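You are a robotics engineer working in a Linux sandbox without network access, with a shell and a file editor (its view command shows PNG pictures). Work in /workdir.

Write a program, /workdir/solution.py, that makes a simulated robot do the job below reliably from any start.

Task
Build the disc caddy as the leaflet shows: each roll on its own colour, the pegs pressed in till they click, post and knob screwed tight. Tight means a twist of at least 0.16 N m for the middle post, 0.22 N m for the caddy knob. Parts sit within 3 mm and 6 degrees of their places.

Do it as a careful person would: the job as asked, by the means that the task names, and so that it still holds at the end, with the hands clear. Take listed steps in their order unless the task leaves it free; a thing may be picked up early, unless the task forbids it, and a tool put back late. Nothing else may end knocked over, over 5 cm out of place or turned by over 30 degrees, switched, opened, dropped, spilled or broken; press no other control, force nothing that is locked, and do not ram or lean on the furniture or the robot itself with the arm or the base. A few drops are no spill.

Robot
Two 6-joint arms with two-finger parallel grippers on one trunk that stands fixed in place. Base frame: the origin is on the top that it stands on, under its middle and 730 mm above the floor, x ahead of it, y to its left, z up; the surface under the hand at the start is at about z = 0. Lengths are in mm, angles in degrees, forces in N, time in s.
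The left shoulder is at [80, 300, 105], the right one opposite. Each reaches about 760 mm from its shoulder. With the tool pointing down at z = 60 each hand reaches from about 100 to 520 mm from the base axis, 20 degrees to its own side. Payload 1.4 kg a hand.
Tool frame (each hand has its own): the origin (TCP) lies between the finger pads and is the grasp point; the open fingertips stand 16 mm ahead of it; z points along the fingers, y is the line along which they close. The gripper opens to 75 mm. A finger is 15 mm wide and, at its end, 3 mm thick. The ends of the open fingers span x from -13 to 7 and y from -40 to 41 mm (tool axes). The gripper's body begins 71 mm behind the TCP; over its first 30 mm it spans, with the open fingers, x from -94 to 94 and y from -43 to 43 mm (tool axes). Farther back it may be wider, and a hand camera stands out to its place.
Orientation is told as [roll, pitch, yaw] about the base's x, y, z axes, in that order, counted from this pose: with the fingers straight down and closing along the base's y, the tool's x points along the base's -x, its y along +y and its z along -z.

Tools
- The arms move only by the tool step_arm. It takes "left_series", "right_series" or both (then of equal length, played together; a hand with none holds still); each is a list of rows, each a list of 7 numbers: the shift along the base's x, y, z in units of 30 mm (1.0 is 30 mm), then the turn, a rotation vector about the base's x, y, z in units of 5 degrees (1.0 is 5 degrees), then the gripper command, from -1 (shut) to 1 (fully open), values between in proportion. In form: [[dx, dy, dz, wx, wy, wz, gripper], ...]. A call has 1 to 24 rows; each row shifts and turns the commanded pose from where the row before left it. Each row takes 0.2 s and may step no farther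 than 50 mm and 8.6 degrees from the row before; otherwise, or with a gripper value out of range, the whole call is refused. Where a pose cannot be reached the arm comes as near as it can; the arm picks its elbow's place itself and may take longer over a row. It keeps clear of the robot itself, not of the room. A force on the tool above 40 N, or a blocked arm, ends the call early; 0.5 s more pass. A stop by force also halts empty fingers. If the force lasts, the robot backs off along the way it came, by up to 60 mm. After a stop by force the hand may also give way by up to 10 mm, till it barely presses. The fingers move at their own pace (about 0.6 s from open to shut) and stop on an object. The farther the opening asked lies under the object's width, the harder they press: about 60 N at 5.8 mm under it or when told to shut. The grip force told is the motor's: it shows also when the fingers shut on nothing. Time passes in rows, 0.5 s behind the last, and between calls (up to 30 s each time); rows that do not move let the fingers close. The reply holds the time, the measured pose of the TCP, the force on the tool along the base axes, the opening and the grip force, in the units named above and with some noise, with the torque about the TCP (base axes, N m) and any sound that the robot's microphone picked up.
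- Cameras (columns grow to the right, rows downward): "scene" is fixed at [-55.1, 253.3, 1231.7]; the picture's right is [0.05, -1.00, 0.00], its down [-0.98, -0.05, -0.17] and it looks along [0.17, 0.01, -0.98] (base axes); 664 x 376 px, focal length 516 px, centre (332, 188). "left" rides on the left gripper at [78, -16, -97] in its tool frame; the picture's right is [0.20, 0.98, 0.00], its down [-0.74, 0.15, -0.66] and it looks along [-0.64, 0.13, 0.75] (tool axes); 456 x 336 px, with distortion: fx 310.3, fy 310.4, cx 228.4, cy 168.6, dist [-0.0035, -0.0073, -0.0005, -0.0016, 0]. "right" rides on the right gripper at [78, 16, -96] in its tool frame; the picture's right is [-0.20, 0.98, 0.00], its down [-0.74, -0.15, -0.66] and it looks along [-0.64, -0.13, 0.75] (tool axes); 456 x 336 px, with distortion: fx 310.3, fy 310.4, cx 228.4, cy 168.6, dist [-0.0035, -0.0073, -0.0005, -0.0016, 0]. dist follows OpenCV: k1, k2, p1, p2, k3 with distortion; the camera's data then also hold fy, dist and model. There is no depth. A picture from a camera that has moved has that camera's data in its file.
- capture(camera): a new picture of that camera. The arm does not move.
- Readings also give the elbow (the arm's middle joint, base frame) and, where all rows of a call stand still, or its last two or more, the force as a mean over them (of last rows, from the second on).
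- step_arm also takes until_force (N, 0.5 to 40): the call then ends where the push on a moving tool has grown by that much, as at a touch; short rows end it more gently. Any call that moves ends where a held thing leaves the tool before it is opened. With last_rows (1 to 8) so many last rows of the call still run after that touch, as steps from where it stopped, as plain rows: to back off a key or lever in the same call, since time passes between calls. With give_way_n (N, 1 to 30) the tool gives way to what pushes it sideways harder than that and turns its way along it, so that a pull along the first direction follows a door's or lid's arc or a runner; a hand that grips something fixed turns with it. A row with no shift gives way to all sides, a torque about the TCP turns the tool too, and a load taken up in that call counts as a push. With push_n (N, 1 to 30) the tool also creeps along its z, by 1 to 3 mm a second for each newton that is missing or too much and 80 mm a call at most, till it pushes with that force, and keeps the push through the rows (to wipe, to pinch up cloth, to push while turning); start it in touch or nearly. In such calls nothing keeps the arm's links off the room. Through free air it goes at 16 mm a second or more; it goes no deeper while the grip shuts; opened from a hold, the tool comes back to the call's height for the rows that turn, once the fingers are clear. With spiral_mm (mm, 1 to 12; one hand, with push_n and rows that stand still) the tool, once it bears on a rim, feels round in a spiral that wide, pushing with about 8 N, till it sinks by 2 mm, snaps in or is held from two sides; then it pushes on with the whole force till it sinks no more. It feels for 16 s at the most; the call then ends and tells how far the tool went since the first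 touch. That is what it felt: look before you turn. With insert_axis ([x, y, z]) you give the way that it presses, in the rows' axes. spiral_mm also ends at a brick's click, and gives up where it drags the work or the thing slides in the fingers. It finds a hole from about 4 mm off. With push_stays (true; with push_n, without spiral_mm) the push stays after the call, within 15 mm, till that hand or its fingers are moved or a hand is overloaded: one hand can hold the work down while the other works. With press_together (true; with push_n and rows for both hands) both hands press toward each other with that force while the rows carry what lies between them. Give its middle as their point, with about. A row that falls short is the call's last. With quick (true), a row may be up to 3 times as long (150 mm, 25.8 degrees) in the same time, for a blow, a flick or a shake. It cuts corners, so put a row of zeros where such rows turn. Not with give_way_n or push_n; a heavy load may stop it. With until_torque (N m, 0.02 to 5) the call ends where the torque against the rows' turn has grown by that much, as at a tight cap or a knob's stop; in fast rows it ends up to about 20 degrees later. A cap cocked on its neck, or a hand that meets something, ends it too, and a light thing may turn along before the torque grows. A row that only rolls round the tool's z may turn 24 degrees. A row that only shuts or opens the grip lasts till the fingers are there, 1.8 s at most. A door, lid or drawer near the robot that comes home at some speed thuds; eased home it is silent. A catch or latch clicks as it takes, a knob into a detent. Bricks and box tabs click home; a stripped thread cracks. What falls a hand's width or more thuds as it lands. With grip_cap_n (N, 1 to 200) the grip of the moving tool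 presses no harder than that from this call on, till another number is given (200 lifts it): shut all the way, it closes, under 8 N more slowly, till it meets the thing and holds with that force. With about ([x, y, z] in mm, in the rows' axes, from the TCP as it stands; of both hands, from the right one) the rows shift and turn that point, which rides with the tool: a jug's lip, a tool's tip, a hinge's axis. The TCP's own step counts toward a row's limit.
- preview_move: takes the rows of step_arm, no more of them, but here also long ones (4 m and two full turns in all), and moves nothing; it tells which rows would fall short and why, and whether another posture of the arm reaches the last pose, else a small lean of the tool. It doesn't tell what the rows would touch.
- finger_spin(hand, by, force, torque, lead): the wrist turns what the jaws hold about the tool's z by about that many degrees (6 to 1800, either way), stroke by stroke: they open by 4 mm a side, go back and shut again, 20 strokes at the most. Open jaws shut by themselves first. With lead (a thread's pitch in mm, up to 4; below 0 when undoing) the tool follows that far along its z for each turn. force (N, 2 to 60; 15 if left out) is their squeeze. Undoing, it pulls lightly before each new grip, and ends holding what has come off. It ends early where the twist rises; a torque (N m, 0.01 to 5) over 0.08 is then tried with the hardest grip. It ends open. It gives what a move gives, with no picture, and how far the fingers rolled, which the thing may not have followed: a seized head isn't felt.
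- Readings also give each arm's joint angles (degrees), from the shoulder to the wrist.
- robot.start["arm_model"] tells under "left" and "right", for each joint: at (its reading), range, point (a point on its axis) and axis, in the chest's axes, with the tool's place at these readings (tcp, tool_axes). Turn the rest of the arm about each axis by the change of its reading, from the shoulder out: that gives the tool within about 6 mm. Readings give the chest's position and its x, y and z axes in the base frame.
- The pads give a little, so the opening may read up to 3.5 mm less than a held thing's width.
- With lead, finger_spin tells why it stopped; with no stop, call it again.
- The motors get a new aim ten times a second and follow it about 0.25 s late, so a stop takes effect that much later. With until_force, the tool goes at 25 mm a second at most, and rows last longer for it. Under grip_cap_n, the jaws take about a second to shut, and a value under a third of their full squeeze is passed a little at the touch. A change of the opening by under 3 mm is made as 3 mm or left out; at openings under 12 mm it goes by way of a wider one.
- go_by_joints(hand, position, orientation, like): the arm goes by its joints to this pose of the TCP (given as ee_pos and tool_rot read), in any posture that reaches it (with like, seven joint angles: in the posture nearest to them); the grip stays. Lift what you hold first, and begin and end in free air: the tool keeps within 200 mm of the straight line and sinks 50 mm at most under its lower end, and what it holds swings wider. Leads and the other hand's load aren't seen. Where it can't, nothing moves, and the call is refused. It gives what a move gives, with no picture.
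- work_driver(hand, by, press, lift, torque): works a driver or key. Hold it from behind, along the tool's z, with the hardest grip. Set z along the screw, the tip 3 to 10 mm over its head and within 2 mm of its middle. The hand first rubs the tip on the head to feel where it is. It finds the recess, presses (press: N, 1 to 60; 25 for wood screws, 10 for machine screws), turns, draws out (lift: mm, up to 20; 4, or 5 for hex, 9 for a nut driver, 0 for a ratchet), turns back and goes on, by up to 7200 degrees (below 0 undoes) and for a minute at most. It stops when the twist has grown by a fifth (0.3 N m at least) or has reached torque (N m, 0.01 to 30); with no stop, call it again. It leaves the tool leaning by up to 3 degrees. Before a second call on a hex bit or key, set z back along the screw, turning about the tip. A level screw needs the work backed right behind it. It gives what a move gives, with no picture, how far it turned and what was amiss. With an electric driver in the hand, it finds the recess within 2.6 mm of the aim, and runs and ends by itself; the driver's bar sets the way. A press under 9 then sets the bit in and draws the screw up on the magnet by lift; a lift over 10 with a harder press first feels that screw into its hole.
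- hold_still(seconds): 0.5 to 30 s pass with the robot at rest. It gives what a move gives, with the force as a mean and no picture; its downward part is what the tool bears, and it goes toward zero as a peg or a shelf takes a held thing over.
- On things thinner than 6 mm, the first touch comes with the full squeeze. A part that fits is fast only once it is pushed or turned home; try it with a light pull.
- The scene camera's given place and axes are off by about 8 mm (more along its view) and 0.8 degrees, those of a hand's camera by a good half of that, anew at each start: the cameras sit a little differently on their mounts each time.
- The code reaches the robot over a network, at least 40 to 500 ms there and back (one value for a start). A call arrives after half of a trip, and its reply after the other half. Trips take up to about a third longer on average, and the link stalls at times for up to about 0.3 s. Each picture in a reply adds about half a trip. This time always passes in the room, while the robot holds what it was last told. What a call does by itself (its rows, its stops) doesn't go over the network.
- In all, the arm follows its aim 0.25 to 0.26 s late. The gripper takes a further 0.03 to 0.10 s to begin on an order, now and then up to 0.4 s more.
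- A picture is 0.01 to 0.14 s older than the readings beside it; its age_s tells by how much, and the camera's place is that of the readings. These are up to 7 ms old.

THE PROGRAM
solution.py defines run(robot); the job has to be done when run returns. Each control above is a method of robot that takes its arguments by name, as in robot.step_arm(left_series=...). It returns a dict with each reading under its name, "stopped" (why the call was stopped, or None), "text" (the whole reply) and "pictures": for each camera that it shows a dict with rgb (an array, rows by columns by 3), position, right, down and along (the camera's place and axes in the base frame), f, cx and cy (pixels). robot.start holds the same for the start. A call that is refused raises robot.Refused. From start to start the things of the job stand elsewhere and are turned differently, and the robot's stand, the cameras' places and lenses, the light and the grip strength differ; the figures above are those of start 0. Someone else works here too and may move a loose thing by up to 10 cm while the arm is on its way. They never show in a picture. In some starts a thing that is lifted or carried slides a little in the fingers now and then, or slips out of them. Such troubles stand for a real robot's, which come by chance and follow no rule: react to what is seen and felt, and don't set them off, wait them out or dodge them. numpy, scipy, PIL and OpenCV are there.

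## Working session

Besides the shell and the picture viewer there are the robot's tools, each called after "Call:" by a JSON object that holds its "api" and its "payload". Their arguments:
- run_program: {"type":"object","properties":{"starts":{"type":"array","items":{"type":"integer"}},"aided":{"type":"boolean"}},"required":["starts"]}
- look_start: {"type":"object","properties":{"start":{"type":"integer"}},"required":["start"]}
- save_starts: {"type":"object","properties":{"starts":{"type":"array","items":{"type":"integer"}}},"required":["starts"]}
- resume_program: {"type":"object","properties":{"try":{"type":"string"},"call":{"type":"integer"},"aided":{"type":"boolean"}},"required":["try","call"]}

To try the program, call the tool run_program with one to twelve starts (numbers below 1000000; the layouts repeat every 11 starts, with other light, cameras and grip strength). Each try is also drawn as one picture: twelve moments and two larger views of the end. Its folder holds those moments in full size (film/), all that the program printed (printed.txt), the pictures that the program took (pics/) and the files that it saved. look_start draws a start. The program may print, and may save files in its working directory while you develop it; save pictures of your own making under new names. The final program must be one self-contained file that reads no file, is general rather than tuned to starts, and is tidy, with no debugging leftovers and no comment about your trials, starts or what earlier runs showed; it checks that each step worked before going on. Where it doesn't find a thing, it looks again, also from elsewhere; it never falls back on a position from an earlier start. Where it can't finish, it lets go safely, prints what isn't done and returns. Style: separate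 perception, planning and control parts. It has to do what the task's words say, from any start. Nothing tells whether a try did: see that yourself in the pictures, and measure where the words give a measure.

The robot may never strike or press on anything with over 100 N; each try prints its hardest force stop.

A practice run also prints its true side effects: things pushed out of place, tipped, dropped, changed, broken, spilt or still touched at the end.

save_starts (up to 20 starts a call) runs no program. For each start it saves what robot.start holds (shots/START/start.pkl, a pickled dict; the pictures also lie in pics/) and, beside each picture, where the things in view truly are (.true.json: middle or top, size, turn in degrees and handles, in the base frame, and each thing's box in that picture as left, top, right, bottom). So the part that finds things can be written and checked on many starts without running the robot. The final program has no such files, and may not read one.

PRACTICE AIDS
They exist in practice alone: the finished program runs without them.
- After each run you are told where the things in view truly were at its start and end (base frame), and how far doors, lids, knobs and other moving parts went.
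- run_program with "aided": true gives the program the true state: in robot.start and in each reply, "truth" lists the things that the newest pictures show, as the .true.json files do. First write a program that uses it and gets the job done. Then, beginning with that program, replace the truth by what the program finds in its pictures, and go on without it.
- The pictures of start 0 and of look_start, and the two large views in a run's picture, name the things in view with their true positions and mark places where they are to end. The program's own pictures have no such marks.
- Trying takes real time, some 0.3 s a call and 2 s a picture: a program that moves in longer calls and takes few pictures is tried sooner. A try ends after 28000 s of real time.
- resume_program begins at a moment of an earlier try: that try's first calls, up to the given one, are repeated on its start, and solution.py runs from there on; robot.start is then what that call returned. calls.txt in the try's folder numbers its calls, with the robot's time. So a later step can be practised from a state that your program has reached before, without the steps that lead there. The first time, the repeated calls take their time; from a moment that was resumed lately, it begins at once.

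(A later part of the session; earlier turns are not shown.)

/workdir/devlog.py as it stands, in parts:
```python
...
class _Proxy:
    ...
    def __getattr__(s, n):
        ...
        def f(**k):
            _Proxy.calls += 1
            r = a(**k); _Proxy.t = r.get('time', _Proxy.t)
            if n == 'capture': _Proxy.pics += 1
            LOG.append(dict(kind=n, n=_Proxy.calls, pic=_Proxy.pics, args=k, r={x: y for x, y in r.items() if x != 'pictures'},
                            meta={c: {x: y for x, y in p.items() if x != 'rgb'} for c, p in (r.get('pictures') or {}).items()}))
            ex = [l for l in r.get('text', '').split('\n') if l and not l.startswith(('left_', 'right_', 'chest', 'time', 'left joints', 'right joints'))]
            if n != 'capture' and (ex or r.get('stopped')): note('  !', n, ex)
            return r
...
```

```bash
cd /workdir && cat src/20_vision.py src/25_search.py
```

```text
# ======================================================================================
# Perception: pictures, and fitting the outlines of known shapes to them
# ======================================================================================

FAINT_EDGE = 4.0
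EDGE_BIAS = 0.25


def sample(image, pixels):
    """Bilinear look-up of an image at an array of (column, row) pairs."""
    flat = np.asarray(pixels, np.float32).reshape(-1, 2)
    count = len(flat)
    grid = np.pad(flat, ((0, -count % 512 + 512 * (count == 0)), (0, 0))).reshape(-1, 512, 2)
    values = cv2.remap(image, grid, None, cv2.INTER_LINEAR, borderMode=cv2.BORDER_REPLICATE)
    return values.reshape(-1, *image.shape[2:])[:count].reshape(np.shape(pixels)[:-1] + image.shape[2:])


def told_camera_pose(picture):
    u, _, vt = np.linalg.svd(np.array([picture["right"], picture["down"], picture["along"]]).T)
    return pose_of(picture["position"], u @ vt)


class View:
    """A picture with its camera's lens and pose, and a mask of the pixels that the hand hides."""

    def __init__(self, picture, pose=None):
        self.rgb = np.asarray(picture["rgb"], np.float32)
        self.pose = told_camera_pose(picture) if pose is None else pose
        self.focal = np.array([picture["f"], picture.get("fy", picture["f"])], float)
        self.centre = np.array([picture["cx"], picture["cy"]], float)
        self.distortion = np.asarray(picture.get("dist", np.zeros(5)), float)
        self.hidden = np.zeros(self.rgb.shape[:2], np.uint8)
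        self.angles, self.cast = None, np.zeros(3)

    @property
    def eye(self):
        return self.pose[:3, 3]

    def seen_from(self, pose):
        """The same picture, with another pose of its camera and nothing masked."""
        view = copy.copy(self)
        view.pose, view.hidden = pose, np.zeros_like(self.hidden)
        return view

    def tone_image(self):
        logs = np.log(cv2.GaussianBlur(self.rgb, (0, 0), 0.8) + 6)
        return logs @ np.array([[1 / 3, 1, 0.5], [1 / 3, -1, 0.5], [1 / 3, 0, -1]], np.float32)

    def tones(self, pixels):
        """Log brightness, red over green, and yellow over blue, without the camera's cast."""
        return sample(self.tone_image, pixels) - self.cast

    def hide(self, solids):
        """Mask convex sets of points, such as the pieces of the hand."""
        for points in solids:
            pixels = self.project(points[self.local(points)[:, 2] > 5])
            if len(pixels) >= 3:
                cv2.fillConvexPoly(self.hidden, cv2.convexHull(np.round(pixels).astype(np.int32)), 1)
        self.hidden = cv2.dilate(self.hidden, np.ones((7, 7), np.uint8))

    def local(self, points):
        return (points - self.eye) @ self.pose[:3, :3]

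    def project(self, points):
        local = self.local(points)
        depth = np.maximum(local[..., 2], 1.0)
        x, y = np.clip(local[..., 0] / depth, -20, 20), np.clip(local[..., 1] / depth, -20, 20)
        k1, k2, p1, p2, k3 = self.distortion
        r2 = np.minimum(x * x + y * y, 1.5)
        k = 1 + r2 * (k1 + r2 * (k2 + r2 * k3))
        bent = np.stack([x * k + 2 * p1 * x * y + p2 * (r2 + 2 * x * x),
                         y * k + 2 * p2 * x * y + p1 * (r2 + 2 * y * y)], -1)
        return bent * self.focal + self.centre

    def shows(self, pixels, border=3):
        """Which pixels lie in the picture and are not hidden by the hand."""
        rows, columns = self.hidden.shape
        u, v = pixels[..., 0], pixels[..., 1]
        inside = (u >= border) & (u < columns - border) & (v >= border) & (v < rows - border)
        free = self.hidden[np.clip(v, 0, rows - 1).astype(int), np.clip(u, 0, columns - 1).astype(int)] == 0
        return inside & free

    def pixel_rates(self, points, normals):
        """By how many pixels each point moves along its normal for a millimetre along each axis."""
        local = self.local(points)
        scaled = normals * self.focal / local[:, 2:]
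        along = -(scaled * local[:, :2]).sum(1) / local[:, 2]
        return np.c_[scaled, along] @ self.pose[:3, :3].T


def outline(view, shape, pose, others=(), spacing=3.0):
    """The visible points of a shape's outlines: place, pixel, outward normal, expected contrast."""
    found = []
    for index, piece in enumerate(shape.pieces):
        world = carry(pose, piece.points)
        ahead = view.local(world)[:, 2] > 8
        if ahead.sum() < 3:
            continue
        own, pixels = piece.points[ahead], view.project(world[ahead])
        ring = cv2.convexHull(pixels.astype(np.float32), returnPoints=False).ravel()
        ring = np.r_[ring, ring[0]]
        edges = np.diff(pixels[ring], axis=0)
        run = np.r_[0, np.cumsum(np.linalg.norm(edges, axis=1) + 1e-9)]
        count = int(np.clip(run[-1] / spacing, 8, 400))
        stops = (np.arange(count) + 0.5) * run[-1] / count
        k = np.searchsorted(run, stops) - 1
        share = ((stops - run[k]) / (run[k + 1] - run[k]))[:, None]
        points = own[ring[k]] * (1 - share) + own[ring[k + 1]] * share
        keep = (points[:, 2] >= piece.span[0]) & (points[:, 2] <= piece.span[1])
        normals = unit(edges[k][:, ::-1] * [1, -1])
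        found.append(np.c_[points, normals, np.tile(piece.contrast, (count, 1)), np.full(count, index)][keep])
    table = np.vstack(found) if found else np.zeros((0, 9))
    points = carry(pose, table[:, :3])
    pixels = view.project(points)
    keep = view.shows(pixels)
    keep[keep] = ~shape.blocks(pose, points[keep], view.eye, -0.4)
    for other in others:
        keep[keep] = ~other.shape.blocks(other.pose, points[keep], view.eye, 1.5)
    return Outline(points[keep], pixels[keep], table[keep, 3:5], table[keep, 5:8], table[keep, 8].astype(int))


@dataclass
class Outline:
    points: np.ndarray
    pixels: np.ndarray
    normals: np.ndarray
    contrast: np.ndarray
    piece: np.ndarray


def edge_strength(steps, contrast):
    """The size of colour steps along the expected contrast, or in any colour where none is expected."""
    contrast = contrast.reshape(len(contrast), *[1] * (steps.ndim - 2), 3)
    return np.where(contrast.any(-1), (steps * contrast).sum(-1), np.linalg.norm(steps, axis=-1))


def nearest_edges(view, line, reach):
    """For each outline point, the distance in pixels to the picture's edge, and that edge's strength."""
    offsets = np.arange(-reach - 1.5, reach + 1.51, 0.5)
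    across = line.pixels[:, None] + line.normals[:, None] * offsets[:, None]
    along = (line.normals[:, ::-1] * [1, -1])[:, None]
    profile = sum(sample(view.rgb, across + k * along) for k in (-1.5, -0.5, 0.5, 1.5)) / 4
    steps = (profile[:, 4:] - profile[:, :-4] + profile[:, 3:-1] - profile[:, 1:-3]) / 2
    strength, offsets = edge_strength(steps, line.contrast), offsets[2:-2]
    before, middle, after = strength[:, :-2], strength[:, 1:-1], strength[:, 2:]
    peaks = np.where((middle >= before) & (middle >= after) & (middle > 0), middle, 0)
    best = np.argmax(peaks * np.exp(-0.7 * (offsets[1:-1] / reach) ** 2), axis=1)
    pick = np.arange(len(best)), best
    bend = np.minimum(before[pick] - 2 * middle[pick] + after[pick], -1e-6)
    return offsets[1:-1][best] + 0.25 * (before[pick] - after[pick]) / bend, peaks[pick]


@dataclass
class Fit:
    """A fitted pose, and the share and the number of outline points that agree with the picture."""
    pose: np.ndarray
    support: float
    count: int


def fit_pose(view, shape, pose, spread, others=(), reaches=(6, 4, 3, 2, 2), frame=None, start=None):
    """Fit a shape's pose to the picture's edges.

    spread is the doubt about pose, along and about the axes of frame (or the vertical through its origin)."""
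    frame = pose_of(pose[:3, 3]) if frame is None else frame
    basis = np.kron(np.eye(2), frame[:3, :3].T)
    basis[:3, 3:] = frame[:3, :3].T @ np.radians(np.cross(np.eye(3), frame[:3, 3] - pose[:3, 3])).T
    prior = np.diag(np.r_[np.zeros(6), EDGE_BIAS ** -2])
    prior[:6, :6] = basis.T @ np.diag(np.asarray(spread, float) ** -2.0) @ basis
    fit = Fit(pose if start is None else start, 0.0, 0)
    for reach in reaches:
        line = outline(view, shape, fit.pose, others)
        if len(line.points) < 8:
            return Fit(pose, 0.0, 0)
        gap, strength = nearest_edges(view, line, reach)
        rates = view.pixel_rates(line.points, line.normals)
        rates = np.c_[rates, np.radians(np.cross(line.points - fit.pose[:3, 3], rates)), np.ones(len(gap))]
        trust = np.clip((strength - FAINT_EDGE / 2) / (3 * FAINT_EDGE), 0, 1)
        drift, step = np.r_[difference(fit.pose, pose), 0], np.zeros(7)
        for tolerance in (reach / 2, reach / 3, reach / 4, reach / 4):
            weight = trust / (1 + ((gap - rates @ step) / tolerance) ** 2)
            step = np.linalg.solve(rates.T @ (rates * weight[:, None]) + prior, rates.T @ (weight * gap) - prior @ drift)
        agrees = (abs(gap - rates @ step) < 1.0) & (strength > FAINT_EDGE)
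        fit = Fit(nudged(fit.pose, step[:6]), float(agrees.mean()), int(agrees.sum()))
    return fit


@dataclass
class Piece:
    """A convex set of points whose outline shows as an edge, between the heights of span."""
    points: np.ndarray
    contrast: tuple = (0.0, 0.0, 0.0)
    span: tuple = (-np.inf, np.inf)


def turned_piece(profile, centre=(0, 0), **keywords):
    """A body of revolution from (radius, height) pairs."""
    count = int(12 * math.sqrt(max(radius for radius, _ in profile)))
    angles = np.arange(count) * 2 * np.pi / count
    rings = [np.c_[centre[0] + r * np.cos(angles), centre[1] + r * np.sin(angles), np.full(count, z)]
             for r, z in profile]
    return Piece(np.vstack(rings), **keywords)


@dataclass
class Shape:
    """Outline pieces, and cylinders (x, y, radius, bottom, top) for the solid: opaque ones and open or clear ones."""
    pieces: list
    cylinders: list = field(default_factory=list)
    see_through: list = field(default_factory=list)

    @property
    def bulk(self):
        return np.array(self.cylinders + self.see_through, float)

    def blocks(self, pose, points, eye, grow):
        """Which points this shape hides from the eye."""
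        back = inverse(pose)
        start = carry(back, points)
        ray = carry(back, eye) - start
        rise = np.where(abs(ray[:, 2]) < 1e-6, 1e-6, ray[:, 2])
        flat = np.maximum((ray[:, :2] ** 2).sum(1), 1e-9)
        hidden = np.zeros(len(points), bool)
        for x, y, radius, bottom, top in self.cylinders:
            ends = (np.array([[bottom + 0.3], [top + min(grow, 0.5)]]) - start[:, 2]) / rise
            first, last = np.maximum(ends.min(0), 0), np.minimum(ends.max(0), 1)
            offset = start[:, :2] - [x, y]
            nearest = np.clip(-(offset * ray[:, :2]).sum(1) / flat, first, last)
            distance = np.linalg.norm(offset + nearest[:, None] * ray[:, :2], axis=1)
            hidden |= (last > first) & (distance < radius + grow)
        return hidden


# ======================================================================================
# Perception: searching the table
# ======================================================================================

@dataclass
class Probe:
    """Pairs of points on the two sides of a thing's outline, and the tone expected on the inner side.

    Its x axis points to the camera, unless the thing's own heading is searched for."""
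    inside: np.ndarray
    outside: np.ndarray
    tones: np.ndarray

    @staticmethod
    def of(pairs):
        return Probe(*(np.array(column, float) for column in zip(*pairs)))

    def lifted(self, height):
        return Probe(self.inside + height * UP, self.outside + height * UP, self.tones)

    def thinned(self, stride):
        return Probe(self.inside[::stride], self.outside[::stride], self.tones[::stride])


def side_pairs(radius, heights, tone, gap):
    front = math.sqrt(radius ** 2 - (radius - gap) ** 2)
    return [((front, side * (radius - gap), z), (0, side * (radius + gap), z), tone)
            for z in heights for side in (-1, 1)]


def rim_pairs(radius, height, angles, tone, gap, centre=(0, 0, 0)):
    middle = np.add(centre, height * UP)
    return [(middle + polar(radius - gap, a), middle + polar(radius + gap, a), tone) for a in angles]


def seam_pairs(radius, inner, outer, tone):
    """Pairs above each other on the side of a cylinder that faces the camera."""
    return [(polar(radius, a) + inner * UP, polar(radius, a) + outer * UP, tone) for a in (-40, 0, 40)]


def table_spots(low, high, step):
    xs, ys = np.arange(low[0], high[0], step), np.arange(low[1], high[1], step)
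    return np.stack(np.meshgrid(xs, ys, indexing="ij"), -1).reshape(-1, 2).astype(np.float32)


def probe_scores(views, probe, spots, headings=None):
    """How well a probe fits at each spot, from 0 to 1, over the views that show the spot."""
    spread = np.array([0.5, 0.1, 0.1]) + np.outer(abs(probe.tones[:, 2]), [0, 0.02, 0.2])
    total, weight = np.zeros(len(spots)), np.full(len(spots), 0.25)
    for view in views:
        feet = np.c_[spots, np.full(len(spots), probe.inside[:, 2].mean())]
        pixels, depth = view.project(feet), view.local(feet)[:, 2]
        near = np.flatnonzero((depth > 40) & (abs(pixels - view.centre) < view.centre + 40).all(1))
        towards = view.eye[:2] - spots[near]
        angles = np.arctan2(towards[:, 1], towards[:, 0]) if headings is None else np.radians(headings[near])
        cos, sin = np.cos(angles)[:, None], np.sin(angles)[:, None]
        inner, outer = (view.project(np.stack([spots[near, :1] + cos * x - sin * y,
                                               spots[near, 1:] + sin * x + cos * y, z + 0 * cos], -1))
                        for x, y, z in (probe.inside.T, probe.outside.T))
        seen = view.shows(inner) & view.shows(outer)
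        inner, outer = view.tones(inner), view.tones(outer)
        likeness = np.exp(-0.5 * (((inner - probe.tones) / spread) ** 2).sum(-1))
        step = 1 - np.exp(-(((inner - outer) / [0.2, 0.1, 0.12]) ** 2).sum(-1))
        sharpness = np.clip(view.focal[0] / depth[near], 0, 1) ** 2 if len(views) > 1 else 1.0
        total[near] += sharpness * (likeness * step * seen).mean(1)
        weight[near] += sharpness * seen.mean(1)
    return total / weight


def sifted_scores(views, probe, spots, share=0.05):
    """probe_scores for the spots that look best at a first glance, and 0 for the others."""
    glance = probe_scores(views, probe.thinned(5), spots)
    best = np.argsort(-glance)[:max(int(share * len(spots)), 300)]
    scores = np.zeros(len(spots))
    scores[best] = probe_scores(views, probe, spots[best])
    return scores


def peaks(scores, spots, apart, count):
    """The indices of the best spots that lie apart."""
    scores, found = scores.copy(), []
    while len(found) < count and scores.max() > 0:
        found.append(int(scores.argmax()))
        scores[np.linalg.norm(spots - spots[found[-1]], axis=1) < apart] = 0
    return found
```

```bash
cd /workdir && cat src/35_world.py src/50_planning.py
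```

```text
# ======================================================================================
# Perception: what stands where
# ======================================================================================

FOUND = 0.3


@dataclass(eq=False)
class Thing:
    shape: Shape
    pose: np.ndarray = None

    @property
    def position(self):
        return self.pose[:3, 3]

    @property
    def cylinders(self):
        """Upright cylinders (x, y, radius, top) round the thing."""
        x, y, radius, _, top = self.shape.bulk.T
        tops = carry(self.pose, np.c_[x, y, top])
        return np.c_[tops[:, :2], radius, tops[:, 2]]


@dataclass(eq=False)
class Part(Thing):
    """A part of the kit, with its place on the base. A peg also has its place in the rack."""
    kind: Kind = None
    seat: np.ndarray = None
    hole: np.ndarray = None
    mounted: bool = False

    @staticmethod
    def of(kind, seat, hole=None):
        return Part(kind.shape, None, kind, np.array(seat, float), hole)


def standing(spot, yaw=0.0):
    return pose_of((spot[0], spot[1], 0), rot_z(yaw))


def levelled(pose):
    return standing(pose[:3, 3], heading(pose[:3, 0]))


def spots_round(point, reach):
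    return table_spots(point[:2] - reach, point[:2] + reach + 1, 2.5)


def find_mount(view, mount, opening):
    """Where the camera sits on the hand, from the fingers' outline in its picture."""
    shape, view = finger_shape(opening), view.seen_from(mount)
    starts = [pose_of(mount[:3, :2] @ shift) for shift in itertools.product((0, -7, 7), repeat=2)]
    fit = max((fit_pose(view, shape, np.eye(4), [6, 6, 6, 0.02, 0.02, 0.02], reaches=(16, 12, 8, 5, 3, 2, 2),
                        start=start) for start in starts), key=lambda fit: fit.support)
    return shifted(mount, -fit.pose[:3, 3])


def search_base(views, filled=()):
    """The likeliest level pose of the base, and its score."""
    spots = table_spots(TABLE_LOW, TABLE_HIGH, 5)
    centres = spots[np.argsort(-sifted_scores(views, BASE_EDGE, spots))[:250]]
    headings = np.arange(0, 360, 6.0)
    centres, headings = np.repeat(centres, len(headings), 0), np.tile(headings, len(centres))
    scores = probe_scores(views, base_probe(filled), centres, headings)
    return standing(centres[scores.argmax()], headings[scores.argmax()]), float(scores.max())


def search_rack(views, holes, free):
    """The likeliest pose of the rack with pegs in these holes, and its score."""
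    spots = table_spots(TABLE_LOW, TABLE_HIGH, 2.5)
    pegs = sifted_scores(views, PEG.probe.lifted(RACK_HOLES[0][2]), spots) * free(spots)
    pegs = cv2.dilate(pegs.reshape(len(np.unique(spots[:, 0])), -1).astype(np.float32), np.ones((2, 2)))
    padded, best = np.pad(pegs, 40), (None, 0.0)
    for yaw in range(0, 360, 2):
        corners = np.round(np.array(holes) @ rot_z(yaw).T / 2.5).astype(int) + 40
        total = sum(padded[i:i + pegs.shape[0], j:j + pegs.shape[1]] for i, j, _ in corners) / len(holes)
        if total.max() > best[1]:
            best = standing(spots[total.argmax()] - 1.25, yaw), float(total.max())
    return best


def sight_base(view):
    """The base's pose in the axes of a camera whose own pose is only roughly known, or None."""
    pose, score = search_base([view])
    fit = fit_pose(view, BASE_SHAPE, pose, [30, 30, 30, 6, 6, 6], reaches=(20, 14, 10, 6, 4, 3, 2, 2))
    return inverse(view.pose) @ fit.pose if score > 0.2 and fit.support > 0.6 else None


def find_cast(views, base):
    """The camera's colour cast, from the empty pockets."""
    casts = []
    for view, (colour, centre) in itertools.product(views, POCKETS.items()):
        pixels = view.project(carry(base, [centre + polar(12, angle) + BASE_TOP * UP for angle in range(0, 360, 45)]))
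        casts += list(view.tones(pixels[view.shows(pixels)]) - TONES[colour])
    return np.median(casts, axis=0)


class World:
    """The kit as last seen. A part that is in the hand, or has not been found, has no pose."""

    def __init__(self, overview):
        self.room = Room(overview)
        self.base, self.rack = Thing(BASE_SHAPE), Thing(RACK_SHAPE)
        self.post = Part.of(POST, BASE_TOP * UP)
        self.rolls = {colour: Part.of(ROLLS[colour], POCKETS[colour] + BASE_TOP * UP) for colour in COLOURS}
        self.pegs = [Part.of(PEG, socket + (SOCKET_TOP - 10) * UP, hole) for socket, hole in zip(SOCKETS, RACK_HOLES)]
        self.lid, self.collar, self.knob = Part.of(LID, 114 * UP), Part.of(COLLAR, 140 * UP), Part.of(KNOB, 156 * UP)

    @property
    def parts(self):
        return [*self.rolls.values(), self.post, self.lid, self.collar, self.knob, *self.pegs]

    def things(self, *but):
        return [thing for thing in (self.base, self.rack, *self.parts) if thing.pose is not None and thing not in but]

    def cylinders(self, *but):
        return np.vstack([np.zeros((0, 4))] + [thing.cylinders for thing in self.things(*but)])

    def free(self, spots, *but):
        """Which spots of the table are not taken by a known thing or by the robot."""
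        free = np.ones(len(spots), bool)
        for x, y, radius, _ in [*self.cylinders(*but), *ROBOT_CYLINDERS]:
            free &= np.hypot(spots[:, 0] - x, spots[:, 1] - y) > radius + 4
        return free

    def set_base(self, pose):
        self.base.pose = levelled(pose)
        for part in self.parts:
            if part.mounted:
                part.pose = self.base.pose @ pose_of(part.seat)

    def set_rack(self, pose):
        self.rack.pose = levelled(pose)
        for peg in self.pegs:
            if peg.hole is not None:
                peg.pose = self.rack.pose @ pose_of(peg.hole)

    def search(self, views, part, spots=None):
        """Search the table for a loose part. Gives whether it was found."""
        spots = table_spots(TABLE_LOW, TABLE_HIGH, 2.5) if spots is None else spots
        spots = spots[self.free(spots, part)]
        scores = sifted_scores(views, part.kind.probe, spots)
        note("search", part.kind.name, [(*spots[k].round().tolist(), round(float(scores[k]), 2)) for k in peaks(scores, spots, 30, 2)])  # DEV
        if len(spots) == 0 or scores.max() < FOUND:
            return False
        part.pose = standing(spots[scores.argmax()])
        return True

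    def search_pegs(self, views):
        """Search the table for the rack with the pegs that are still in it."""
        pegs = [peg for peg in self.pegs if peg.hole is not None]
        pose, score = search_rack(views, [peg.hole for peg in pegs], lambda spots: self.free(spots, self.rack, *pegs))
        note("rack", pose[:3, 3], heading(pose[:3, 0]), score)  # DEV
        if score > 0.8 * FOUND:
            self.set_rack(pose)
        return score > 0.8 * FOUND

    def take_in(self, views):
        """Search a survey for all that has not been found yet."""
        for part in self.parts:
            if part.pose is None and part.hole is None:
                self.search(views, part)
        if self.rack.pose is None:
            self.search_pegs(views)
        self.room.add_leaflets(views, self.cylinders())

    def locate(self, view, part, reach=10.0):
        """Measure a loose part that is expected within reach of where it was. Gives whether it is there."""
        spots, height = spots_round(part.position, reach), part.position[2]
        scores = probe_scores([view], part.kind.probe.lifted(height), spots)
        guess = raised(standing(spots[scores.argmax()]), height)
        fits = [fit_pose(view, part.shape, part.pose, [reach, reach, 1.2, 0.3, 0.3, 0.01], self.things(part),
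                         (8, 5, 3, 2, 2), start=start) for start in (part.pose, guess)]
        fit = max(fits, key=lambda fit: fit.count)
        note("locate", part.kind.name, fit.pose[:3, 3] - part.position, round(fit.support, 2), fit.count, round(scores.max(), 2))  # DEV
        if fit.support < 0.45 or fit.count < 20:
            return None
        part.pose = raised(standing(fit.pose[:3, 3]), height)
        return fit.pose

    def locate_base(self, view, load=None):
        """Measure the base. Gives its pose as this picture has it, or None."""
        others = self.things(self.base) + ([] if load is None else [load])
        fit = fit_pose(view, BASE_SHAPE, self.base.pose, [4, 4, 1.5, 0.4, 0.4, 3], others, (8, 5, 3, 2, 2))
        note("base", difference(fit.pose, self.base.pose), round(fit.support, 2), fit.count)  # DEV
        if fit.support < 0.5 or fit.count < 60:
            return None
        self.set_base(fit.pose)
        return fit.pose

    def locate_held(self, view, tool, part, held):
        """Measure a part's pose in the tool's axes, or None. It can slide and tip between the pads."""
        fit = fit_pose(view, part.shape, tool @ held, [1.0, 0.3, 2.0, 0.3, 0.5, 0.1], self.things(part),
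                       (8, 5, 3, 2, 2), frame=tool @ pose_of(PAD))
        note("held", part.kind.name, difference(inverse(tool) @ fit.pose, held), round(fit.support, 2), fit.count)  # DEV
        return inverse(tool) @ fit.pose if fit.support > 0.4 else None


# ======================================================================================
# Planning
# ======================================================================================

NO_LOAD = np.zeros((0, 3))
SIDE_ROOM = 16.0


def at_height(pose, height):
    return raised(pose, height - pose[2, 3])


def load_points(shape, held):
    """Points on the rims of a held shape, in the tool's axes."""
    return carry(held, [(x, y, z) + polar(radius, angle) for x, y, radius, *heights in shape.bulk
                        for z in heights for angle in range(0, 360, 30)])


def grasp_pose(kind, foot, yaw, pitch):
    """The tool with its pads on the axis of an upright part."""
    pose = tool_pose(foot + kind.grip_height * UP, yaw, pitch)
    return shifted(pose, -pose[:3, :3] @ PAD)


def joint_path(*stations):
    path = []
    for start, goal in zip(stations, stations[1:]):
        path += list(np.linspace(start, goal, int(abs(goal - start).max() / 3) + 2)[1:])
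    return path


def straight_path(model, start, goal):
    """Joint readings along the straight line between two tool poses."""
    step = difference(goal, start)
    count = int(max(length(step[:3]) / 15, length(step[3:]) / 5)) + 1
    return [model.angles(nudged(start, step * (k + 1) / count)) for k in range(count)]


def turning_path(model, start, centre, angle):
    """Joint readings for a turn about the vertical through centre."""
    angles = np.linspace(0, angle, int(abs(angle) / 4) + 2)[1:]
    return [model.angles(swung(start, centre, rot_z(part))) for part in angles]


class Planner:
    """Plans for one arm among what is known, leaving out the things in but."""

    def __init__(self, model, world, other_model, other_angles, but=()):
        self.model, self.world, self.but = model, world, but
        things = world.cylinders(*but)
        self.floor = max(POST.height, *things[:, 3], 0) + 15
        other_tool, joints, _ = other_model.chain.frames(other_angles)
        other_arm = np.linspace(joints[0], carry(other_tool, (-110, 0, -160)), 5)
        self.cylinders = np.vstack([things, ROBOT_CYLINDERS, [(x, y, 60, 900) for x, y, _ in other_arm]])

    def clearance(self, pose, points):
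        """How far points in the tool's axes stay from the things, the room and the robot itself."""
        points, q = carry(pose, points), self.model.angles(pose)
        if q is None:
            return -99.0
        shoulder, elbow = self.model.chain.frames(q)[1][1:3]
        along = np.clip((points - shoulder) @ (elbow - shoulder) / UPPER_ARM ** 2, 0, 1)[:, None]
        own = np.linalg.norm(points - shoulder - along * (elbow - shoulder), axis=1).min() - UPPER_ARM_RADIUS
        near = np.linalg.norm(self.cylinders[:, :2] - pose[:2, 3], axis=1) < self.cylinders[:, 2] + 230
        x, y, radius, top = self.cylinders[near & (self.cylinders[:, 3] > points[:, 2].min() - 40)].T[..., None]
        side, over = np.hypot(points[:, 0] - x, points[:, 1] - y) - radius, points[:, 2] - top
        gaps = np.where((side > 0) & (over > 0), np.hypot(side, over), np.maximum(side, over))
        return float(min(own, gaps.min(initial=40), self.world.room.clearance(points)))

    def reachable(self, pose, margin=4.0):
        """The pose, tipped outward about the tool's point if the wrist needs that; None if out of reach."""
        axis = polar(1, self.model.bearing(pose[:3, 3]) - 90)
        for tilt in np.arange(0, 56, 1.5):
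            tipped = pose_of(pose[:3, 3], turn(axis * tilt) @ pose[:3, :3])
            if self.model.margin(tipped) >= margin:
                return tipped
        return None

    def above(self, pose, points):
        """The lowest reachable pose over this one at which the points are above all things."""
        for _ in range(12):
            tipped = self.reachable(pose)
            lack = 0 if tipped is None else self.floor - carry(tipped, points)[:, 2].min()
            if lack < 1:
                break
            pose = raised(pose, lack + 1)
        return tipped

    def upright_path(self, pose, start, goal):
        """Joint readings on the vertical through a pose from one height of the tool to another."""
        heights = np.linspace(start, goal, int(abs(goal - start) / 12) + 2)[1:]
        poses = [self.reachable(at_height(pose, height), 2.0) for height in heights]
        return [None if pose is None else self.model.angles(pose) for pose in poses]

    def route(self, start, goal, load=NO_LOAD):
        """Three legs of joint readings: up from start, across above all things, and down to goal. Or None."""
        model, points = self.model, np.vstack([hand_points(FULL_OPENING)[::7], load])
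        first, last = (self.above(pose, points) for pose in (start, goal))
        if first is None or last is None:
            return None
        foot, bearings = model.chain.foot, [model.bearing(pose[:3, 3]) for pose in (start, goal)]
        reaches = [length((pose[:3, 3] - foot)[:2]) for pose in (start, goal)]
        inner = max(min(reaches), 240.0)
        pulled = [self.above(shifted(pose, polar(min(inner - reach, 0), bearing)), points)
                  for pose, reach, bearing in zip((start, goal), reaches, bearings)]
        homes = [[self.above(tool_pose(foot * [1, 1, 0] + polar(220, bearing), bearing, 15), points)]
                 for bearing in (np.mean(bearings), -15 * model.chain.sign)]
        best = (0.0, None)
        for vias in ([pulled, []] if abs(bearings[0] - bearings[1]) > 20 else [[], pulled]) + homes:
            if all(via is not None for via in vias):
                path = joint_path(*(model.angles(pose) for pose in (first, *vias, last)))
                best = max(best, (min(self.clearance(model.tool(q), points) for q in path[::2]), path),
                           key=lambda option: option[0])
            if best[0] > 10:
                break
        if best[1] is None:
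            return None
        return (self.upright_path(start, start[2, 3], first[2, 3]) if first[2, 3] > start[2, 3] + 1 else [], best[1],
                self.upright_path(goal, last[2, 3], goal[2, 3]) if last[2, 3] > goal[2, 3] + 1 else [])

    def overhead(self, spot, yaw, pitch, margin=25.0):
        """A pose with the fingers above all things at a spot, or None if it is too close to anything."""
        pose = self.reachable(tool_pose((spot[0], spot[1], self.floor + margin), yaw, pitch))
        clear = pose is not None and self.clearance(pose, hand_points(FULL_OPENING)[::5]) > margin - 10
        return pose if clear else None

    def viewing_pose(self, lens, grasp, foot, height):
        """A pose above all things and behind a grasp, from which the camera sees the whole part."""
        view, backward = copy.copy(lens), polar(1, heading(grasp[:3, 1]) + 90)
        for distance in range(0, 200, 15):
            pose = self.above(shifted(grasp, distance * backward), hand_points(FULL_OPENING)[::7])
            if pose is not None and self.clearance(pose, hand_points(FULL_OPENING)[::5]) > 8:
                view.pose = pose @ self.model.mount
                rows = view.project(foot + np.outer([0, height], UP))[:, 1]
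                if rows.min() > 45:
                    return pose
        return self.above(grasp, hand_points(FULL_OPENING)[::7])

    def parking_pose(self):
        """High up, and swung outward as far as the room allows."""
        foot, sign = self.model.chain.foot, self.model.chain.sign
        poses = [self.reachable(tool_pose(foot + polar(190, sign * bearing) + 160 * UP, sign * bearing, 20))
                 for bearing in range(45, -30, -5)]
        return next((pose for pose in poses if self.clearance(pose, hand_points(FULL_OPENING)[::5]) > 25), poses[-1])

    def survey_poses(self, lens, count, spots=None):
        """Poses from which the hand's camera sees the spots, or the table round this arm, from two sides."""
        foot, room = self.model.chain.foot, self.world.room
        if spots is None:
            spots = table_spots((50, room.right), (520, room.left - 40), 30)
            spots = spots[(np.linalg.norm(spots - foot[:2], axis=1) < 600) & self.world.free(spots, *self.world.things())]
        options, view = [], copy.copy(lens)
        for bearing, reach, yaw, pitch in itertools.product(range(-90, 91, 15), (190, 260), range(-100, 101, 50), (0, 14)):
            pose = self.overhead(foot + polar(reach, bearing), bearing + yaw, pitch) if reach < 200 or pitch else None
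            if pose is not None:
                view.pose = pose @ self.model.mount
                ends = [np.c_[spots, np.full(len(spots), z)] for z in (0, 70)]
                seen = np.all([view.shows(view.project(points), 20) for points in ends], axis=0)
                distance = np.linalg.norm(ends[0] - view.eye, axis=1)
                options.append((pose, seen * np.clip(1.6 - distance / 560, 0, 1)))
        chosen, need = [], np.ones(len(spots))
        while options and len(chosen) < count:
            pose, gain = options.pop(int(np.argmax([gain @ need for _, gain in options])))
            chosen.append(pose)
            need *= 1 - 0.8 * gain
        return sorted(chosen, key=lambda pose: self.model.bearing(pose[:3, 3]))

    def calibration_poses(self, centre, count):
        """Poses as unlike as can be, from which the camera sees the whole base between the open fingers."""
        model, bearing, options = self.model, self.model.bearing(centre), []
        for yaw, distance, pitch in itertools.product(range(-90, 91, 15), range(50, 351, 25), (0, 15, 30)):
            spot = centre - polar(distance, bearing + yaw)
            pose = self.overhead(spot, bearing + yaw, pitch) if spot[0] < centre[0] + 20 else None
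            if pose is not None:
                x, y, depth = carry(inverse(pose @ model.mount), centre + BASE_TOP * UP)
                if abs(x / depth) < 0.25 and -0.3 < y / depth < -0.05:
                    options.append((model.angles(pose), pose, depth))
        options = [option for option in options if option[2] < min(depth for *_, depth in options) + 110]
        chosen = [min(options, key=lambda option: abs(option[0][5]) + option[2])] if options else []
        while 0 < len(chosen) < count:
            chosen.append(max(options, key=lambda option: min(
                length((option[0] - other[0]) * [1, 1, 1, 1, 1, 0.4]) for other in chosen)))
        return [pose for _, pose, _ in sorted(chosen, key=lambda option: option[0][5])]

    def grasp_merit(self, kind, foot, yaw, pitch, rise):
        """How good it is to hold a part so at a place and to move it straight up by rise; below 0 if it cannot be."""
        pose = grasp_pose(kind, foot, yaw, pitch)
        margin = min(self.model.margin(raised(pose, height)) for height in (0, rise)) - 2.5
        if margin < 0:
            return -1.0
        clearance = self.clearance(pose, hand_points(kind.grip_width + SIDE_ROOM)[::2]) - 1.5
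        if clearance < 0:
            return -1.0
        eye, middle = carry(pose, self.model.mount[:3, 3]), foot + np.outer([0.05, 0.3, 0.6], kind.height * UP)
        hidden = np.any([thing.shape.blocks(thing.pose, middle, eye, 3) for thing in self.world.things(*self.but)], axis=0)
        twist = abs(yaw - self.model.bearing(foot))
        return 20 + min(clearance, 12) + min(margin, 6) - 4 * np.mean(hidden) - twist / 30

    def best_yaw(self, kind, foot, pitch, rise):
        """The merit and the yaw of the best way to hold a part at a place."""
        yaws = self.model.bearing(foot) + np.arange(-105, 106, 7.5)
        return max((self.grasp_merit(kind, foot, yaw, pitch, rise), yaw) for yaw in yaws)

    def widest_stroke(self, kind, foot, pitch):
        """The first and the last yaw of the widest clockwise turn that the hand can give a part."""
        yaws = self.model.bearing(foot) + np.arange(105, -106, -7.5)
        runs = [list(run) for free, run in itertools.groupby(
            yaws, lambda yaw: self.grasp_merit(kind, foot, yaw, pitch, 2) > 0) if free]
        return max(((run[0], run[-1]) for run in runs), key=lambda ends: ends[0] - ends[1], default=(0, 0))

    def best_pitch(self, kind, start, goal):
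        """The pitch of the fingers with which a part is best taken from start to goal, or None."""
        merits = [min(self.best_yaw(kind, start, pitch, 15)[0], self.best_yaw(kind, goal, pitch, kind.entry + 5)[0])
                  for pitch in kind.pitches]
        note("pitch merits", kind.name, np.array(merits))  # DEV
        ranks = [merit - 2 * k if merit > 0 else -99 for k, merit in enumerate(merits)]
        return kind.pitches[int(np.argmax(ranks))] if max(merits) > 0 else None
```

```bash
cd /workdir && cat src/60_control.py src/70_job.py; cat show.py dev.py; sed -n '/^def run/,/^# ---- dev/p' runs/014_start1/solution.py
```

```text
# ======================================================================================
# Control
# ======================================================================================

class Trouble(Exception):
    """A step did not go as planned."""


class Arm:
    """One arm, moved in terms of where its tool truly is."""

    FRICTION_BAND = np.array([0.22, 0.33, 0.28, 0.28, 0.24, 0.3])

    def __init__(self, robot, side):
        self.robot, self.side, self.reading = robot, side, robot.start
        self.chain = Chain(side)
        first = View(robot.start["pictures"][side])
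        self.model = ArmModel(self.chain, find_mount(first, inverse(self.read_pose) @ first.pose, self.opening))
        self.lens = self.masked(first, 0.0)
        self.calibrated = False
        self.cast = np.zeros(3)
        self.jaw = 1.0
        self.lead = np.zeros(6)

    def read(self, name):
        return np.array(self.reading[f"{self.side}_{name}"], float)

    @property
    def read_pose(self):
        rotation = Rotation.from_euler("xyz", self.read("tool_rot"), degrees=True).as_matrix()
        return pose_of(self.read("ee_pos"), rotation @ TOOL_DOWN)

    @property
    def angles(self):
        return self.chain.inverse(self.read_pose)

    @property
    def tool(self):
        return self.model.tool(self.angles)

    @property
    def opening(self):
        return float(self.read("opening"))

    def masked(self, view, opening):
        view = view.seen_from(self.model.mount)
        view.hide(corners.reshape(8, 3) for corners in hand_sections(opening)[:11])
        return view

    def look(self):
        view = self.masked(View(self.robot.capture(camera=self.side)["pictures"][self.side]), self.opening)
        view.angles, view.cast = self.angles, self.cast
        view.pose = self.model.camera(view.angles)
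        return view

    def send(self, steps, **options):
        """Play steps (shift in mm, turn in degrees). Gives the reason for an early end, or None."""
        rows = [[*map(float, np.asarray(step) / [30, 30, 30, 5, 5, 5]), self.jaw] for step in steps]
        for first in range(0, len(rows), 24):
            self.reading = self.robot.step_arm(**{f"{self.side}_series": rows[first:first + 24]}, **options)
            if self.reading["stopped"]:
                break
        return self.reading["stopped"]

    def follow(self, path, pace=40.0, rest=0, **options):
        """Go through joint readings at up to pace mm a row, each joint's aim leading by its friction band."""
        if any(q is None for q in path):
            raise Trouble("a pose is out of reach")
        path = np.array([self.angles, *path])
        aims, lead = [path[0] + self.lead], self.lead
        for before, after in zip(path, path[1:]):
            lead = np.clip(lead + 0.7 * (after - before), -self.FRICTION_BAND, self.FRICTION_BAND)
            aims.append(after + lead)
        poses = [self.chain.forward(q) for q in aims]
        steps = [difference(after, before) for before, after in zip(poses, poses[1:])]
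        run = np.cumsum([0] + [max(length(step[:3]) / pace, length(step[3:]) / min(pace / 2, 8)) + 1e-6
                               for step in steps])
        for count in itertools.count(1):
            speeds = np.minimum(1, np.minimum(np.arange(1, count + 1) / 2, np.arange(count, 0, -1) / 2.5))
            if speeds.sum() >= run[-1]:
                break
        stops = np.r_[0, np.cumsum(speeds)] * run[-1] / speeds.sum()
        poses = [self.chain.forward(q) for q in np.array([np.interp(stops, run, q) for q in np.array(aims).T]).T]
        steps = [difference(after, before) for before, after in zip(poses, poses[1:])]
        stopped = self.send(steps + [np.zeros(6)] * rest, **options)
        self.lead = np.clip(aims[-1] - self.angles, -self.FRICTION_BAND, self.FRICTION_BAND)
        return stopped

    def glide(self, goal, pace=25.0, **options):
        """Go straight to a pose."""
        return self.follow(straight_path(self.model, self.tool, goal), pace, **options)

    def settle(self, goal, point=(0, 0, 0), tolerance=0.6, tries=8):
        """Correct the pose until a point of the tool is within tolerance across. Gives what is left."""
        for attempt in range(tries + 1):
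            miss = carry(goal, point) - carry(self.tool, point)
            turned = length(difference(goal, self.tool)[3:])
            note('  settle', miss, round(turned, 2))  # DEV
            if attempt == tries or length(miss[:2]) < tolerance and abs(miss[2]) < tolerance + 0.7 and turned < 0.8:
                return length(miss[:2])
            self.glide(goal)

    def travel(self, legs):
        if legs is None:
            raise Trouble("no clear way to a pose")
        for leg in filter(None, legs):
            stopped = self.follow(leg, rest=1)
            if stopped:
                raise Trouble(f"stopped on the way: {stopped}")

    def set_jaws(self, opening, **options):
        self.jaw = float(np.clip(2 * opening / FULL_OPENING - 1, -1, 1))
        self.send([np.zeros(6)], **options)


# ======================================================================================
# The job
# ======================================================================================

class Job:
    def __init__(self, robot):
        self.arms = [Arm(robot, side) for side in ("left", "right")]
        self.world = World(View(robot.start["pictures"]["scene"]))

    def planner(self, arm, *but):
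        other = self.arms[self.arms.index(arm) - 1]
        return Planner(arm.model, self.world, other.model, other.angles, but)

    def go(self, arm, goal, load=NO_LOAD):
        arm.travel(self.planner(arm).route(arm.tool, goal, load))

    def park(self, arm):
        self.go(arm, self.planner(arm).parking_pose())

    def views_from(self, arm, poses):
        views = []
        for pose in poses:
            self.go(arm, pose)
            views.append(arm.look())
        return views

    def survey(self, arm):
        """Look over the table, calibrate the arm on the base, and find the parts."""
        arm.set_jaws(0)
        views = self.views_from(arm, self.planner(arm).survey_poses(arm.lens, 10))
        base, score = max((search_base([view]) for view in views), key=lambda found: found[1])
        note("base", base[:3, 3], score)  # DEV
        arm.set_jaws(FULL_OPENING)
        close_views = self.views_from(arm, self.planner(arm).calibration_poses(base[:3, 3], 8))
        sightings = [(view.angles, sight_base(view)) for view in close_views]
        sightings = [sighting for sighting in sightings if sighting[1] is not None]
        arm.model, base, misfits = arm.model.calibrated(sightings)
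        note("calibrated", arm.model.errors, base[:3, 3], misfits)  # DEV
        self.world.set_base(base)
        for view in views + close_views:
            view.pose = arm.model.camera(view.angles)
        arm.cast = find_cast(close_views, base)
        for view in views + close_views:
            view.cast = arm.cast
        self.world.take_in(views + close_views[::3])

    def pick(self, arm, part, pitch):
        """Grip a part where it stands. Gives its pose in the tool's axes."""
        kind, world = part.kind, self.world
        planner = self.planner(arm, part)
        _, yaw = planner.best_yaw(kind, part.position, pitch, 15)
        arm.set_jaws(kind.grip_width + SIDE_ROOM, grip_cap_n=kind.squeeze)
        self.go(arm, planner.viewing_pose(arm.lens, grasp_pose(kind, part.position, yaw, pitch), part.position, kind.height))
        seen = world.locate(arm.look(), part, 14)
        self.go(arm, grasp_pose(kind, seen[:3, 3], yaw, pitch))
        for _ in range(3):
            seen = world.locate(arm.look(), part, 5)
            grasp = grasp_pose(kind, seen[:3, 3], yaw, pitch)
            miss = carry(grasp, PAD) - carry(arm.tool, PAD)
            note("grasp miss", miss, difference(grasp, arm.tool)[3:])  # DEV
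            arm.settle(grasp, PAD, 0.9, 3)
            if length(miss) < 3:
                break
        held = inverse(arm.tool) @ seen
        arm.set_jaws(0)
        note("opening", arm.opening, arm.read("finger_force"), "held", held[:3, 3], (inverse(arm.tool) @ seen)[:3, 3])  # DEV
        axis = unit(held[:3, 2] * [1, 0, 1])
        held = pose_of(held[:3, 3] * [1, 0, 1], np.c_[np.cross([0, 1, 0], axis), [0, 1, 0], axis])
        part.pose = part.hole = None
        arm.glide(raised(arm.tool, 15), 12)
        return held

    def aim(self, arm, part, held, base, yaw, gap):
        """The tool pose that holds a part gap above its seat."""
        foot = base @ pose_of(part.seat + gap * UP)
        tool = foot @ inverse(held)
        return swung(tool, foot[:3, 3], turn(foot[:3, 2] * (yaw + 90 - heading(tool[:3, 1]))))

    def align(self, arm, part, held, yaw, gap):
        view = arm.look()
        held = self.world.locate_held(view, arm.tool, part, held)
        base = self.world.locate_base(view, Thing(part.shape, arm.tool @ held))
        goal = self.aim(arm, part, held, base, yaw, gap)
        note("align miss", carry(goal, held[:3, 3]) - carry(arm.tool, held[:3, 3]), difference(goal, arm.tool)[3:])  # DEV
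        return held, base, goal

    def bring(self, arm, part, held, pitch, yaw=None):
        kind = part.kind
        planner = self.planner(arm)
        seat = carry(self.world.base.pose, part.seat)
        if yaw is None:
            _, yaw = planner.best_yaw(kind, seat, pitch, kind.entry + 5)
        self.go(arm, planner.reachable(self.aim(arm, part, held, self.world.base.pose, yaw, kind.entry + 45)),
                load_points(part.shape, held))
        held, base, goal = self.align(arm, part, held, yaw, kind.entry + 5)
        arm.follow(planner.upright_path(goal, arm.tool[2, 3], goal[2, 3]), 20, rest=1)
        held, base, goal = self.align(arm, part, held, yaw, kind.entry + 3)
        left = arm.settle(goal, held[:3, 3])
        note("settled", left, inverse(base @ pose_of(part.seat)) @ arm.tool @ held[:, 3])  # DEV
        return held, base, yaw


exec(open('/workdir/dev.py').read())
run=sys.argv[1]; pics=[int(x) for x in sys.argv[2].split(',')]; scale=float(sys.argv[3]) if len(sys.argv)>3 else 1; cols=int(sys.argv[4]) if len(sys.argv)>4 else 3
start,LOG,V=load_views(run)
SH={x.name:x.shape for x in [POST,PEG,LID,COLLAR,KNOB,*ROLLS.values()]}; SH['base']=BASE_SHAPE; SH['rack']=RACK_SHAPE
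ims=[]
for p in pics:
    v=V[p]; F={}
    for e in LOG:
        if e['kind']=='fit' and e['pic']==p and (e['name'] not in F or e['count']>F[e['name']]['count'] or e['name']=='base'): F[e['name']]=e
    items=[]
    for e in F.values(): v.pose=e['cam']; items.append(outline(v,SH[e['name']],e['pose'],spacing=4).pixels)
    ims.append(draw(v,items if len(sys.argv)<6 else [],scale,gain=1.4))
montage(ims,'tmp/a.png',cols=cols,labels=pics)
import glob, pickle, sys, json
for f in sorted(glob.glob('/workdir/src/*.py')): exec(compile(open(f).read(),f,'exec'))
from mont import montage, bgr
np.set_printoptions(precision=2,suppress=True,linewidth=170)
def draw(view,items,scale=2,crop=None,gain=1):
    im=cv2.resize(np.clip(view.rgb[:,:,::-1]*gain,0,255).astype(np.uint8),None,fx=scale,fy=scale,interpolation=cv2.INTER_CUBIC)
    for k,it in enumerate(items):
        px=it if isinstance(it,np.ndarray) else outline(view,it[0],it[1],spacing=max(1.5,6/scale)).pixels
        for u in px: cv2.circle(im,tuple(np.round((u+.5)*scale-.5).astype(int)),0 if scale<3 else 1,[(0,0,255),(0,255,0),(255,255,0),(255,0,255)][k%4],-1)
    if crop is not None:
        c,w,h=crop; c=(np.array(c)*scale).astype(int); im=cv2.copyMakeBorder(im,h,h,w,w,0)[max(c[1]+h//2,0):,max(c[0]+w//2,0):][:h,:w]
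    return im
def load_views(run):
    start,LOG=pickle.load(open(f'/workdir/runs/{run}/log.pkl','rb')); V={}; last=None
    files=sorted(f for f in glob.glob(f'/workdir/runs/{run}/pics/*.png') if not f.split('/')[-1].startswith('000'))
    files.sort(key=lambda f:int(f.split('/')[-1].split('_')[0])); files=files[len(files)-sum(e['kind']=='capture' for e in LOG):]
    for e in LOG:
        if e['kind']=='capture': last=e
        if e['kind']=='view':
            side=e['side']; m=dict(last['meta'][side]); m['rgb']=cv2.imread(files[last['pic']-1])[:,:,::-1]
            v=View(m,e['mount']); v.hide(c.reshape(8,3) for c in hand_sections(e['opening'])[:11]); v.angles=e['angles']; v.pose=e['pose']; v.e=e; v.n=last['n']; v.index=e['pic']; V[e['pic']]=v
    return start,LOG,V
def note(*a): print(*a)
def run(robot):
    job,x=restore(robot,'013_start1','on'); L,R=job.arms; w=job.world; part=w.post; kind=POST
    part.mounted=False; part.pose=w.base.pose@pose_of((0,0,27.6))
    pl=job.planner(L,part)
    opts={p:pl.widest_stroke(kind,part.position,p) for p in (0,4,8,12,16)}; note(opts)
    pitch=max(opts,key=lambda p:opts[p][0]-opts[p][1]-3*p); y0,y1=opts[pitch]
    L.set_jaws(44); job.go(L,grasp_pose(kind,part.position,y0,pitch))
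    def st(tag): note(tag,heading(L.tool[:3,1])-90,carry(L.tool,PAD),L.read('ft_force'),L.read('wrist_torque'),L.opening)
    for i in range(14):
        v=L.look(); b=w.locate_base(v); part.pose=b@pose_of((0,0,part.position[2]))
        f=fit_pose(v,part.shape,part.pose,[.5,.5,3,.1,.1,.01]); note('post',(inverse(b)@f.pose)[:3,3],f.support); part.pose=f.pose
        g=grasp_pose(kind,part.position,y0,pitch); L.settle(g,PAD,.7,4); c=part.position
        L.set_jaws(0,grip_cap_n=15); st('grip')
        stopped=L.follow(turning_path(L.model,L.tool,c,y1-y0),until_torque=0.15); st('turned')
        if stopped: break
        L.set_jaws(40); L.follow(turning_path(L.model,L.tool,c,y0-(heading(L.tool[:3,1])-90)))
    checkpoint(job,'snug',c=c,y0=y0,y1=y1,pitch=pitch)
    w.locate_base(L.look())


# ---- development log (not part of the final program)
def run(robot):
    t0 = _time.time()
    try: _run(_Proxy(robot))
    except Exception: note(_tb.format_exc()); print(_tb.format_exc()[-700:])
    finally:
        note('real', _time.time() - t0, 'cpu', _time.process_time())
        _pk.dump((robot.start, LOG), open('log.pkl', 'wb'))
def checkpoint(job, name, **extra):
    robots = [a.robot for a in job.arms]; readings = [a.reading for a in job.arms]
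    for a in job.arms: a.robot = None; a.reading = {k: v for k, v in a.reading.items() if k != 'pictures'}
    class P(_pk.Pickler):
        def persistent_id(s, o): return o.__name__ if isinstance(o, type) and globals().get(o.__name__) is o and o.__module__ == Job.__module__ else None
    with open(f'ck_{name}.pkl', 'wb') as f: P(f).dump((job, extra))
    for a, r, d in zip(job.arms, robots, readings): a.robot = r; a.reading = d
    note('CHECKPOINT', name, 'call', _Proxy.calls)
def restore(robot, run, name):
    class U(_pk.Unpickler):
        def persistent_load(s, n): return globals()[n]
    job, extra = U(open(f'/workdir/runs/{run}/ck_{name}.pkl', 'rb')).load()
    kinds = {k.name: k for k in [POST, PEG, LID, COLLAR, KNOB, *ROLLS.values()]}
    for p in job.world.parts: p.kind = kinds[p.kind.name]; p.shape = p.kind.shape
    job.world.base.shape = BASE_SHAPE; job.world.rack.shape = RACK_SHAPE
    for a in job.arms: a.robot = robot; a.reading = robot.start
    return job, extra
```

```bash
cd /workdir && sed -i "s/'left joints', 'right joints'))\]/'left joints', 'right joints', 'stops so far'))]/" devlog.py && grep -v "stops so far" runs/016_start1/notes.txt | awk '/===== blue/,/===== pink/' | cut -c1-260 | head -60; ls runs/016_start1 runs/016_start1/film
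```

```text
[30 p6 t323] ===== blue roll
[30 p6 t323] pitch merits blue roll [31.23 31.8  29.45 26.44 31.63]
[34 p7 t330] locate blue roll [-1.42  1.18  0.15] 0.94 162 0.71
[37 p8 t334] locate blue roll [-0.3   0.23 -0.57] 0.95 344 0.53
[37 p8 t334] grasp miss [-0.66  1.17 -1.09] [-0.09 -0.05  0.21]
[37 p8 t334]   settle [-0.66  1.17 -1.09] 0.24
[38 p8 t335]   settle [ 1.07 -0.35  3.3 ] 0.37
[39 p8 t336]   settle [ 1.28 -0.78  2.71] 0.4
[40 p8 t337]   settle [-0.86  0.16 -1.29] 0.13
[41 p8 t339] opening 49.0 18.8 held [ 4.9  -0.36 46.83] [ 4.86  0.64 46.94]
[46 p9 t347] held blue roll [-0.05 -0.4   0.01  0.35 -0.11 -0.01] 0.95 264
[46 p9 t347] base [ 0.34  0.41 -0.45 -0.02  0.25  0.19] 0.89 398
[46 p9 t347] align miss [  2.29  -0.49 -41.76] [0.47 0.59 0.35]
[48 p10 t349] held blue roll [ 0.04 -0.02 -0.06  0.05 -0.02 -0.  ] 0.94 264
[48 p10 t349] base [ 0.38 -0.24 -0.5   0.04  0.22 -0.25] 0.84 488
[48 p10 t349] align miss [ 0.79  0.56 -8.18] [ 0.44 -0.09  0.13]
[48 p10 t349]   settle [ 0.79  0.56 -8.18] 0.47
[49 p10 t350]   settle [-1.47  0.95 -7.27] 1.05
[50 p10 t351]   settle [-2.2   0.62 -5.51] 1.29
[51 p10 t352]   settle [-2.2  -0.47 -5.6 ] 1.06
[52 p10 t353]   settle [-1.79 -0.61 -5.19] 0.93
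[53 p10 t353]   settle [-0.01 -0.45 -3.73] 0.35
[54 p10 t354]   settle [ 1.82 -0.3  -3.86] 0.53
[55 p10 t356]   settle [ 0.58  0.64 -8.23] 0.58
[56 p10 t356]   settle [-0.    0.4  -7.94] 0.67
[56 p10 t356] settled 0.4001176131730694 [-0.23 -0.32 23.94  1.  ]
[57 p10 t358] down [ 0.78 -1.94 21.1 ] [-5.   5.9 22.9] 49.0
[58 p10 t360] down [-3.34 -3.82 22.41] [-2.4  0.2  3.3] 49.0
[59 p10 t361] down [-1.72 -3.93 19.94] [-6.5  5.  23.3] 49.0
[60 p10 t363] down [-6.83 -3.54 22.07] [-2.7  0.5  3.4] 49.0
[63 p11 t365] base [ 0.12  0.33 -0.62  0.11  0.16  0.09] 0.82 462
[63 p11 t365] seated [ 0.64  1.    2.39  2.67 -2.07  0.01] 0.4732142857142857
[63 p11 t365] ===== pink roll
runs/016_start1:
calls.txt
ck_rolls.pkl
film
film.png
log.pkl
notes.txt
pics
printed.txt
solution.py

runs/016_start1/film:
00_281s.png
01_296s.png
02_314s.png
03_332s.png
04_350s.png
05_369s.png
06_389s.png
07_410s.png
08_433s.png
09_457s.png
10_481s.png
11_481s.png
```

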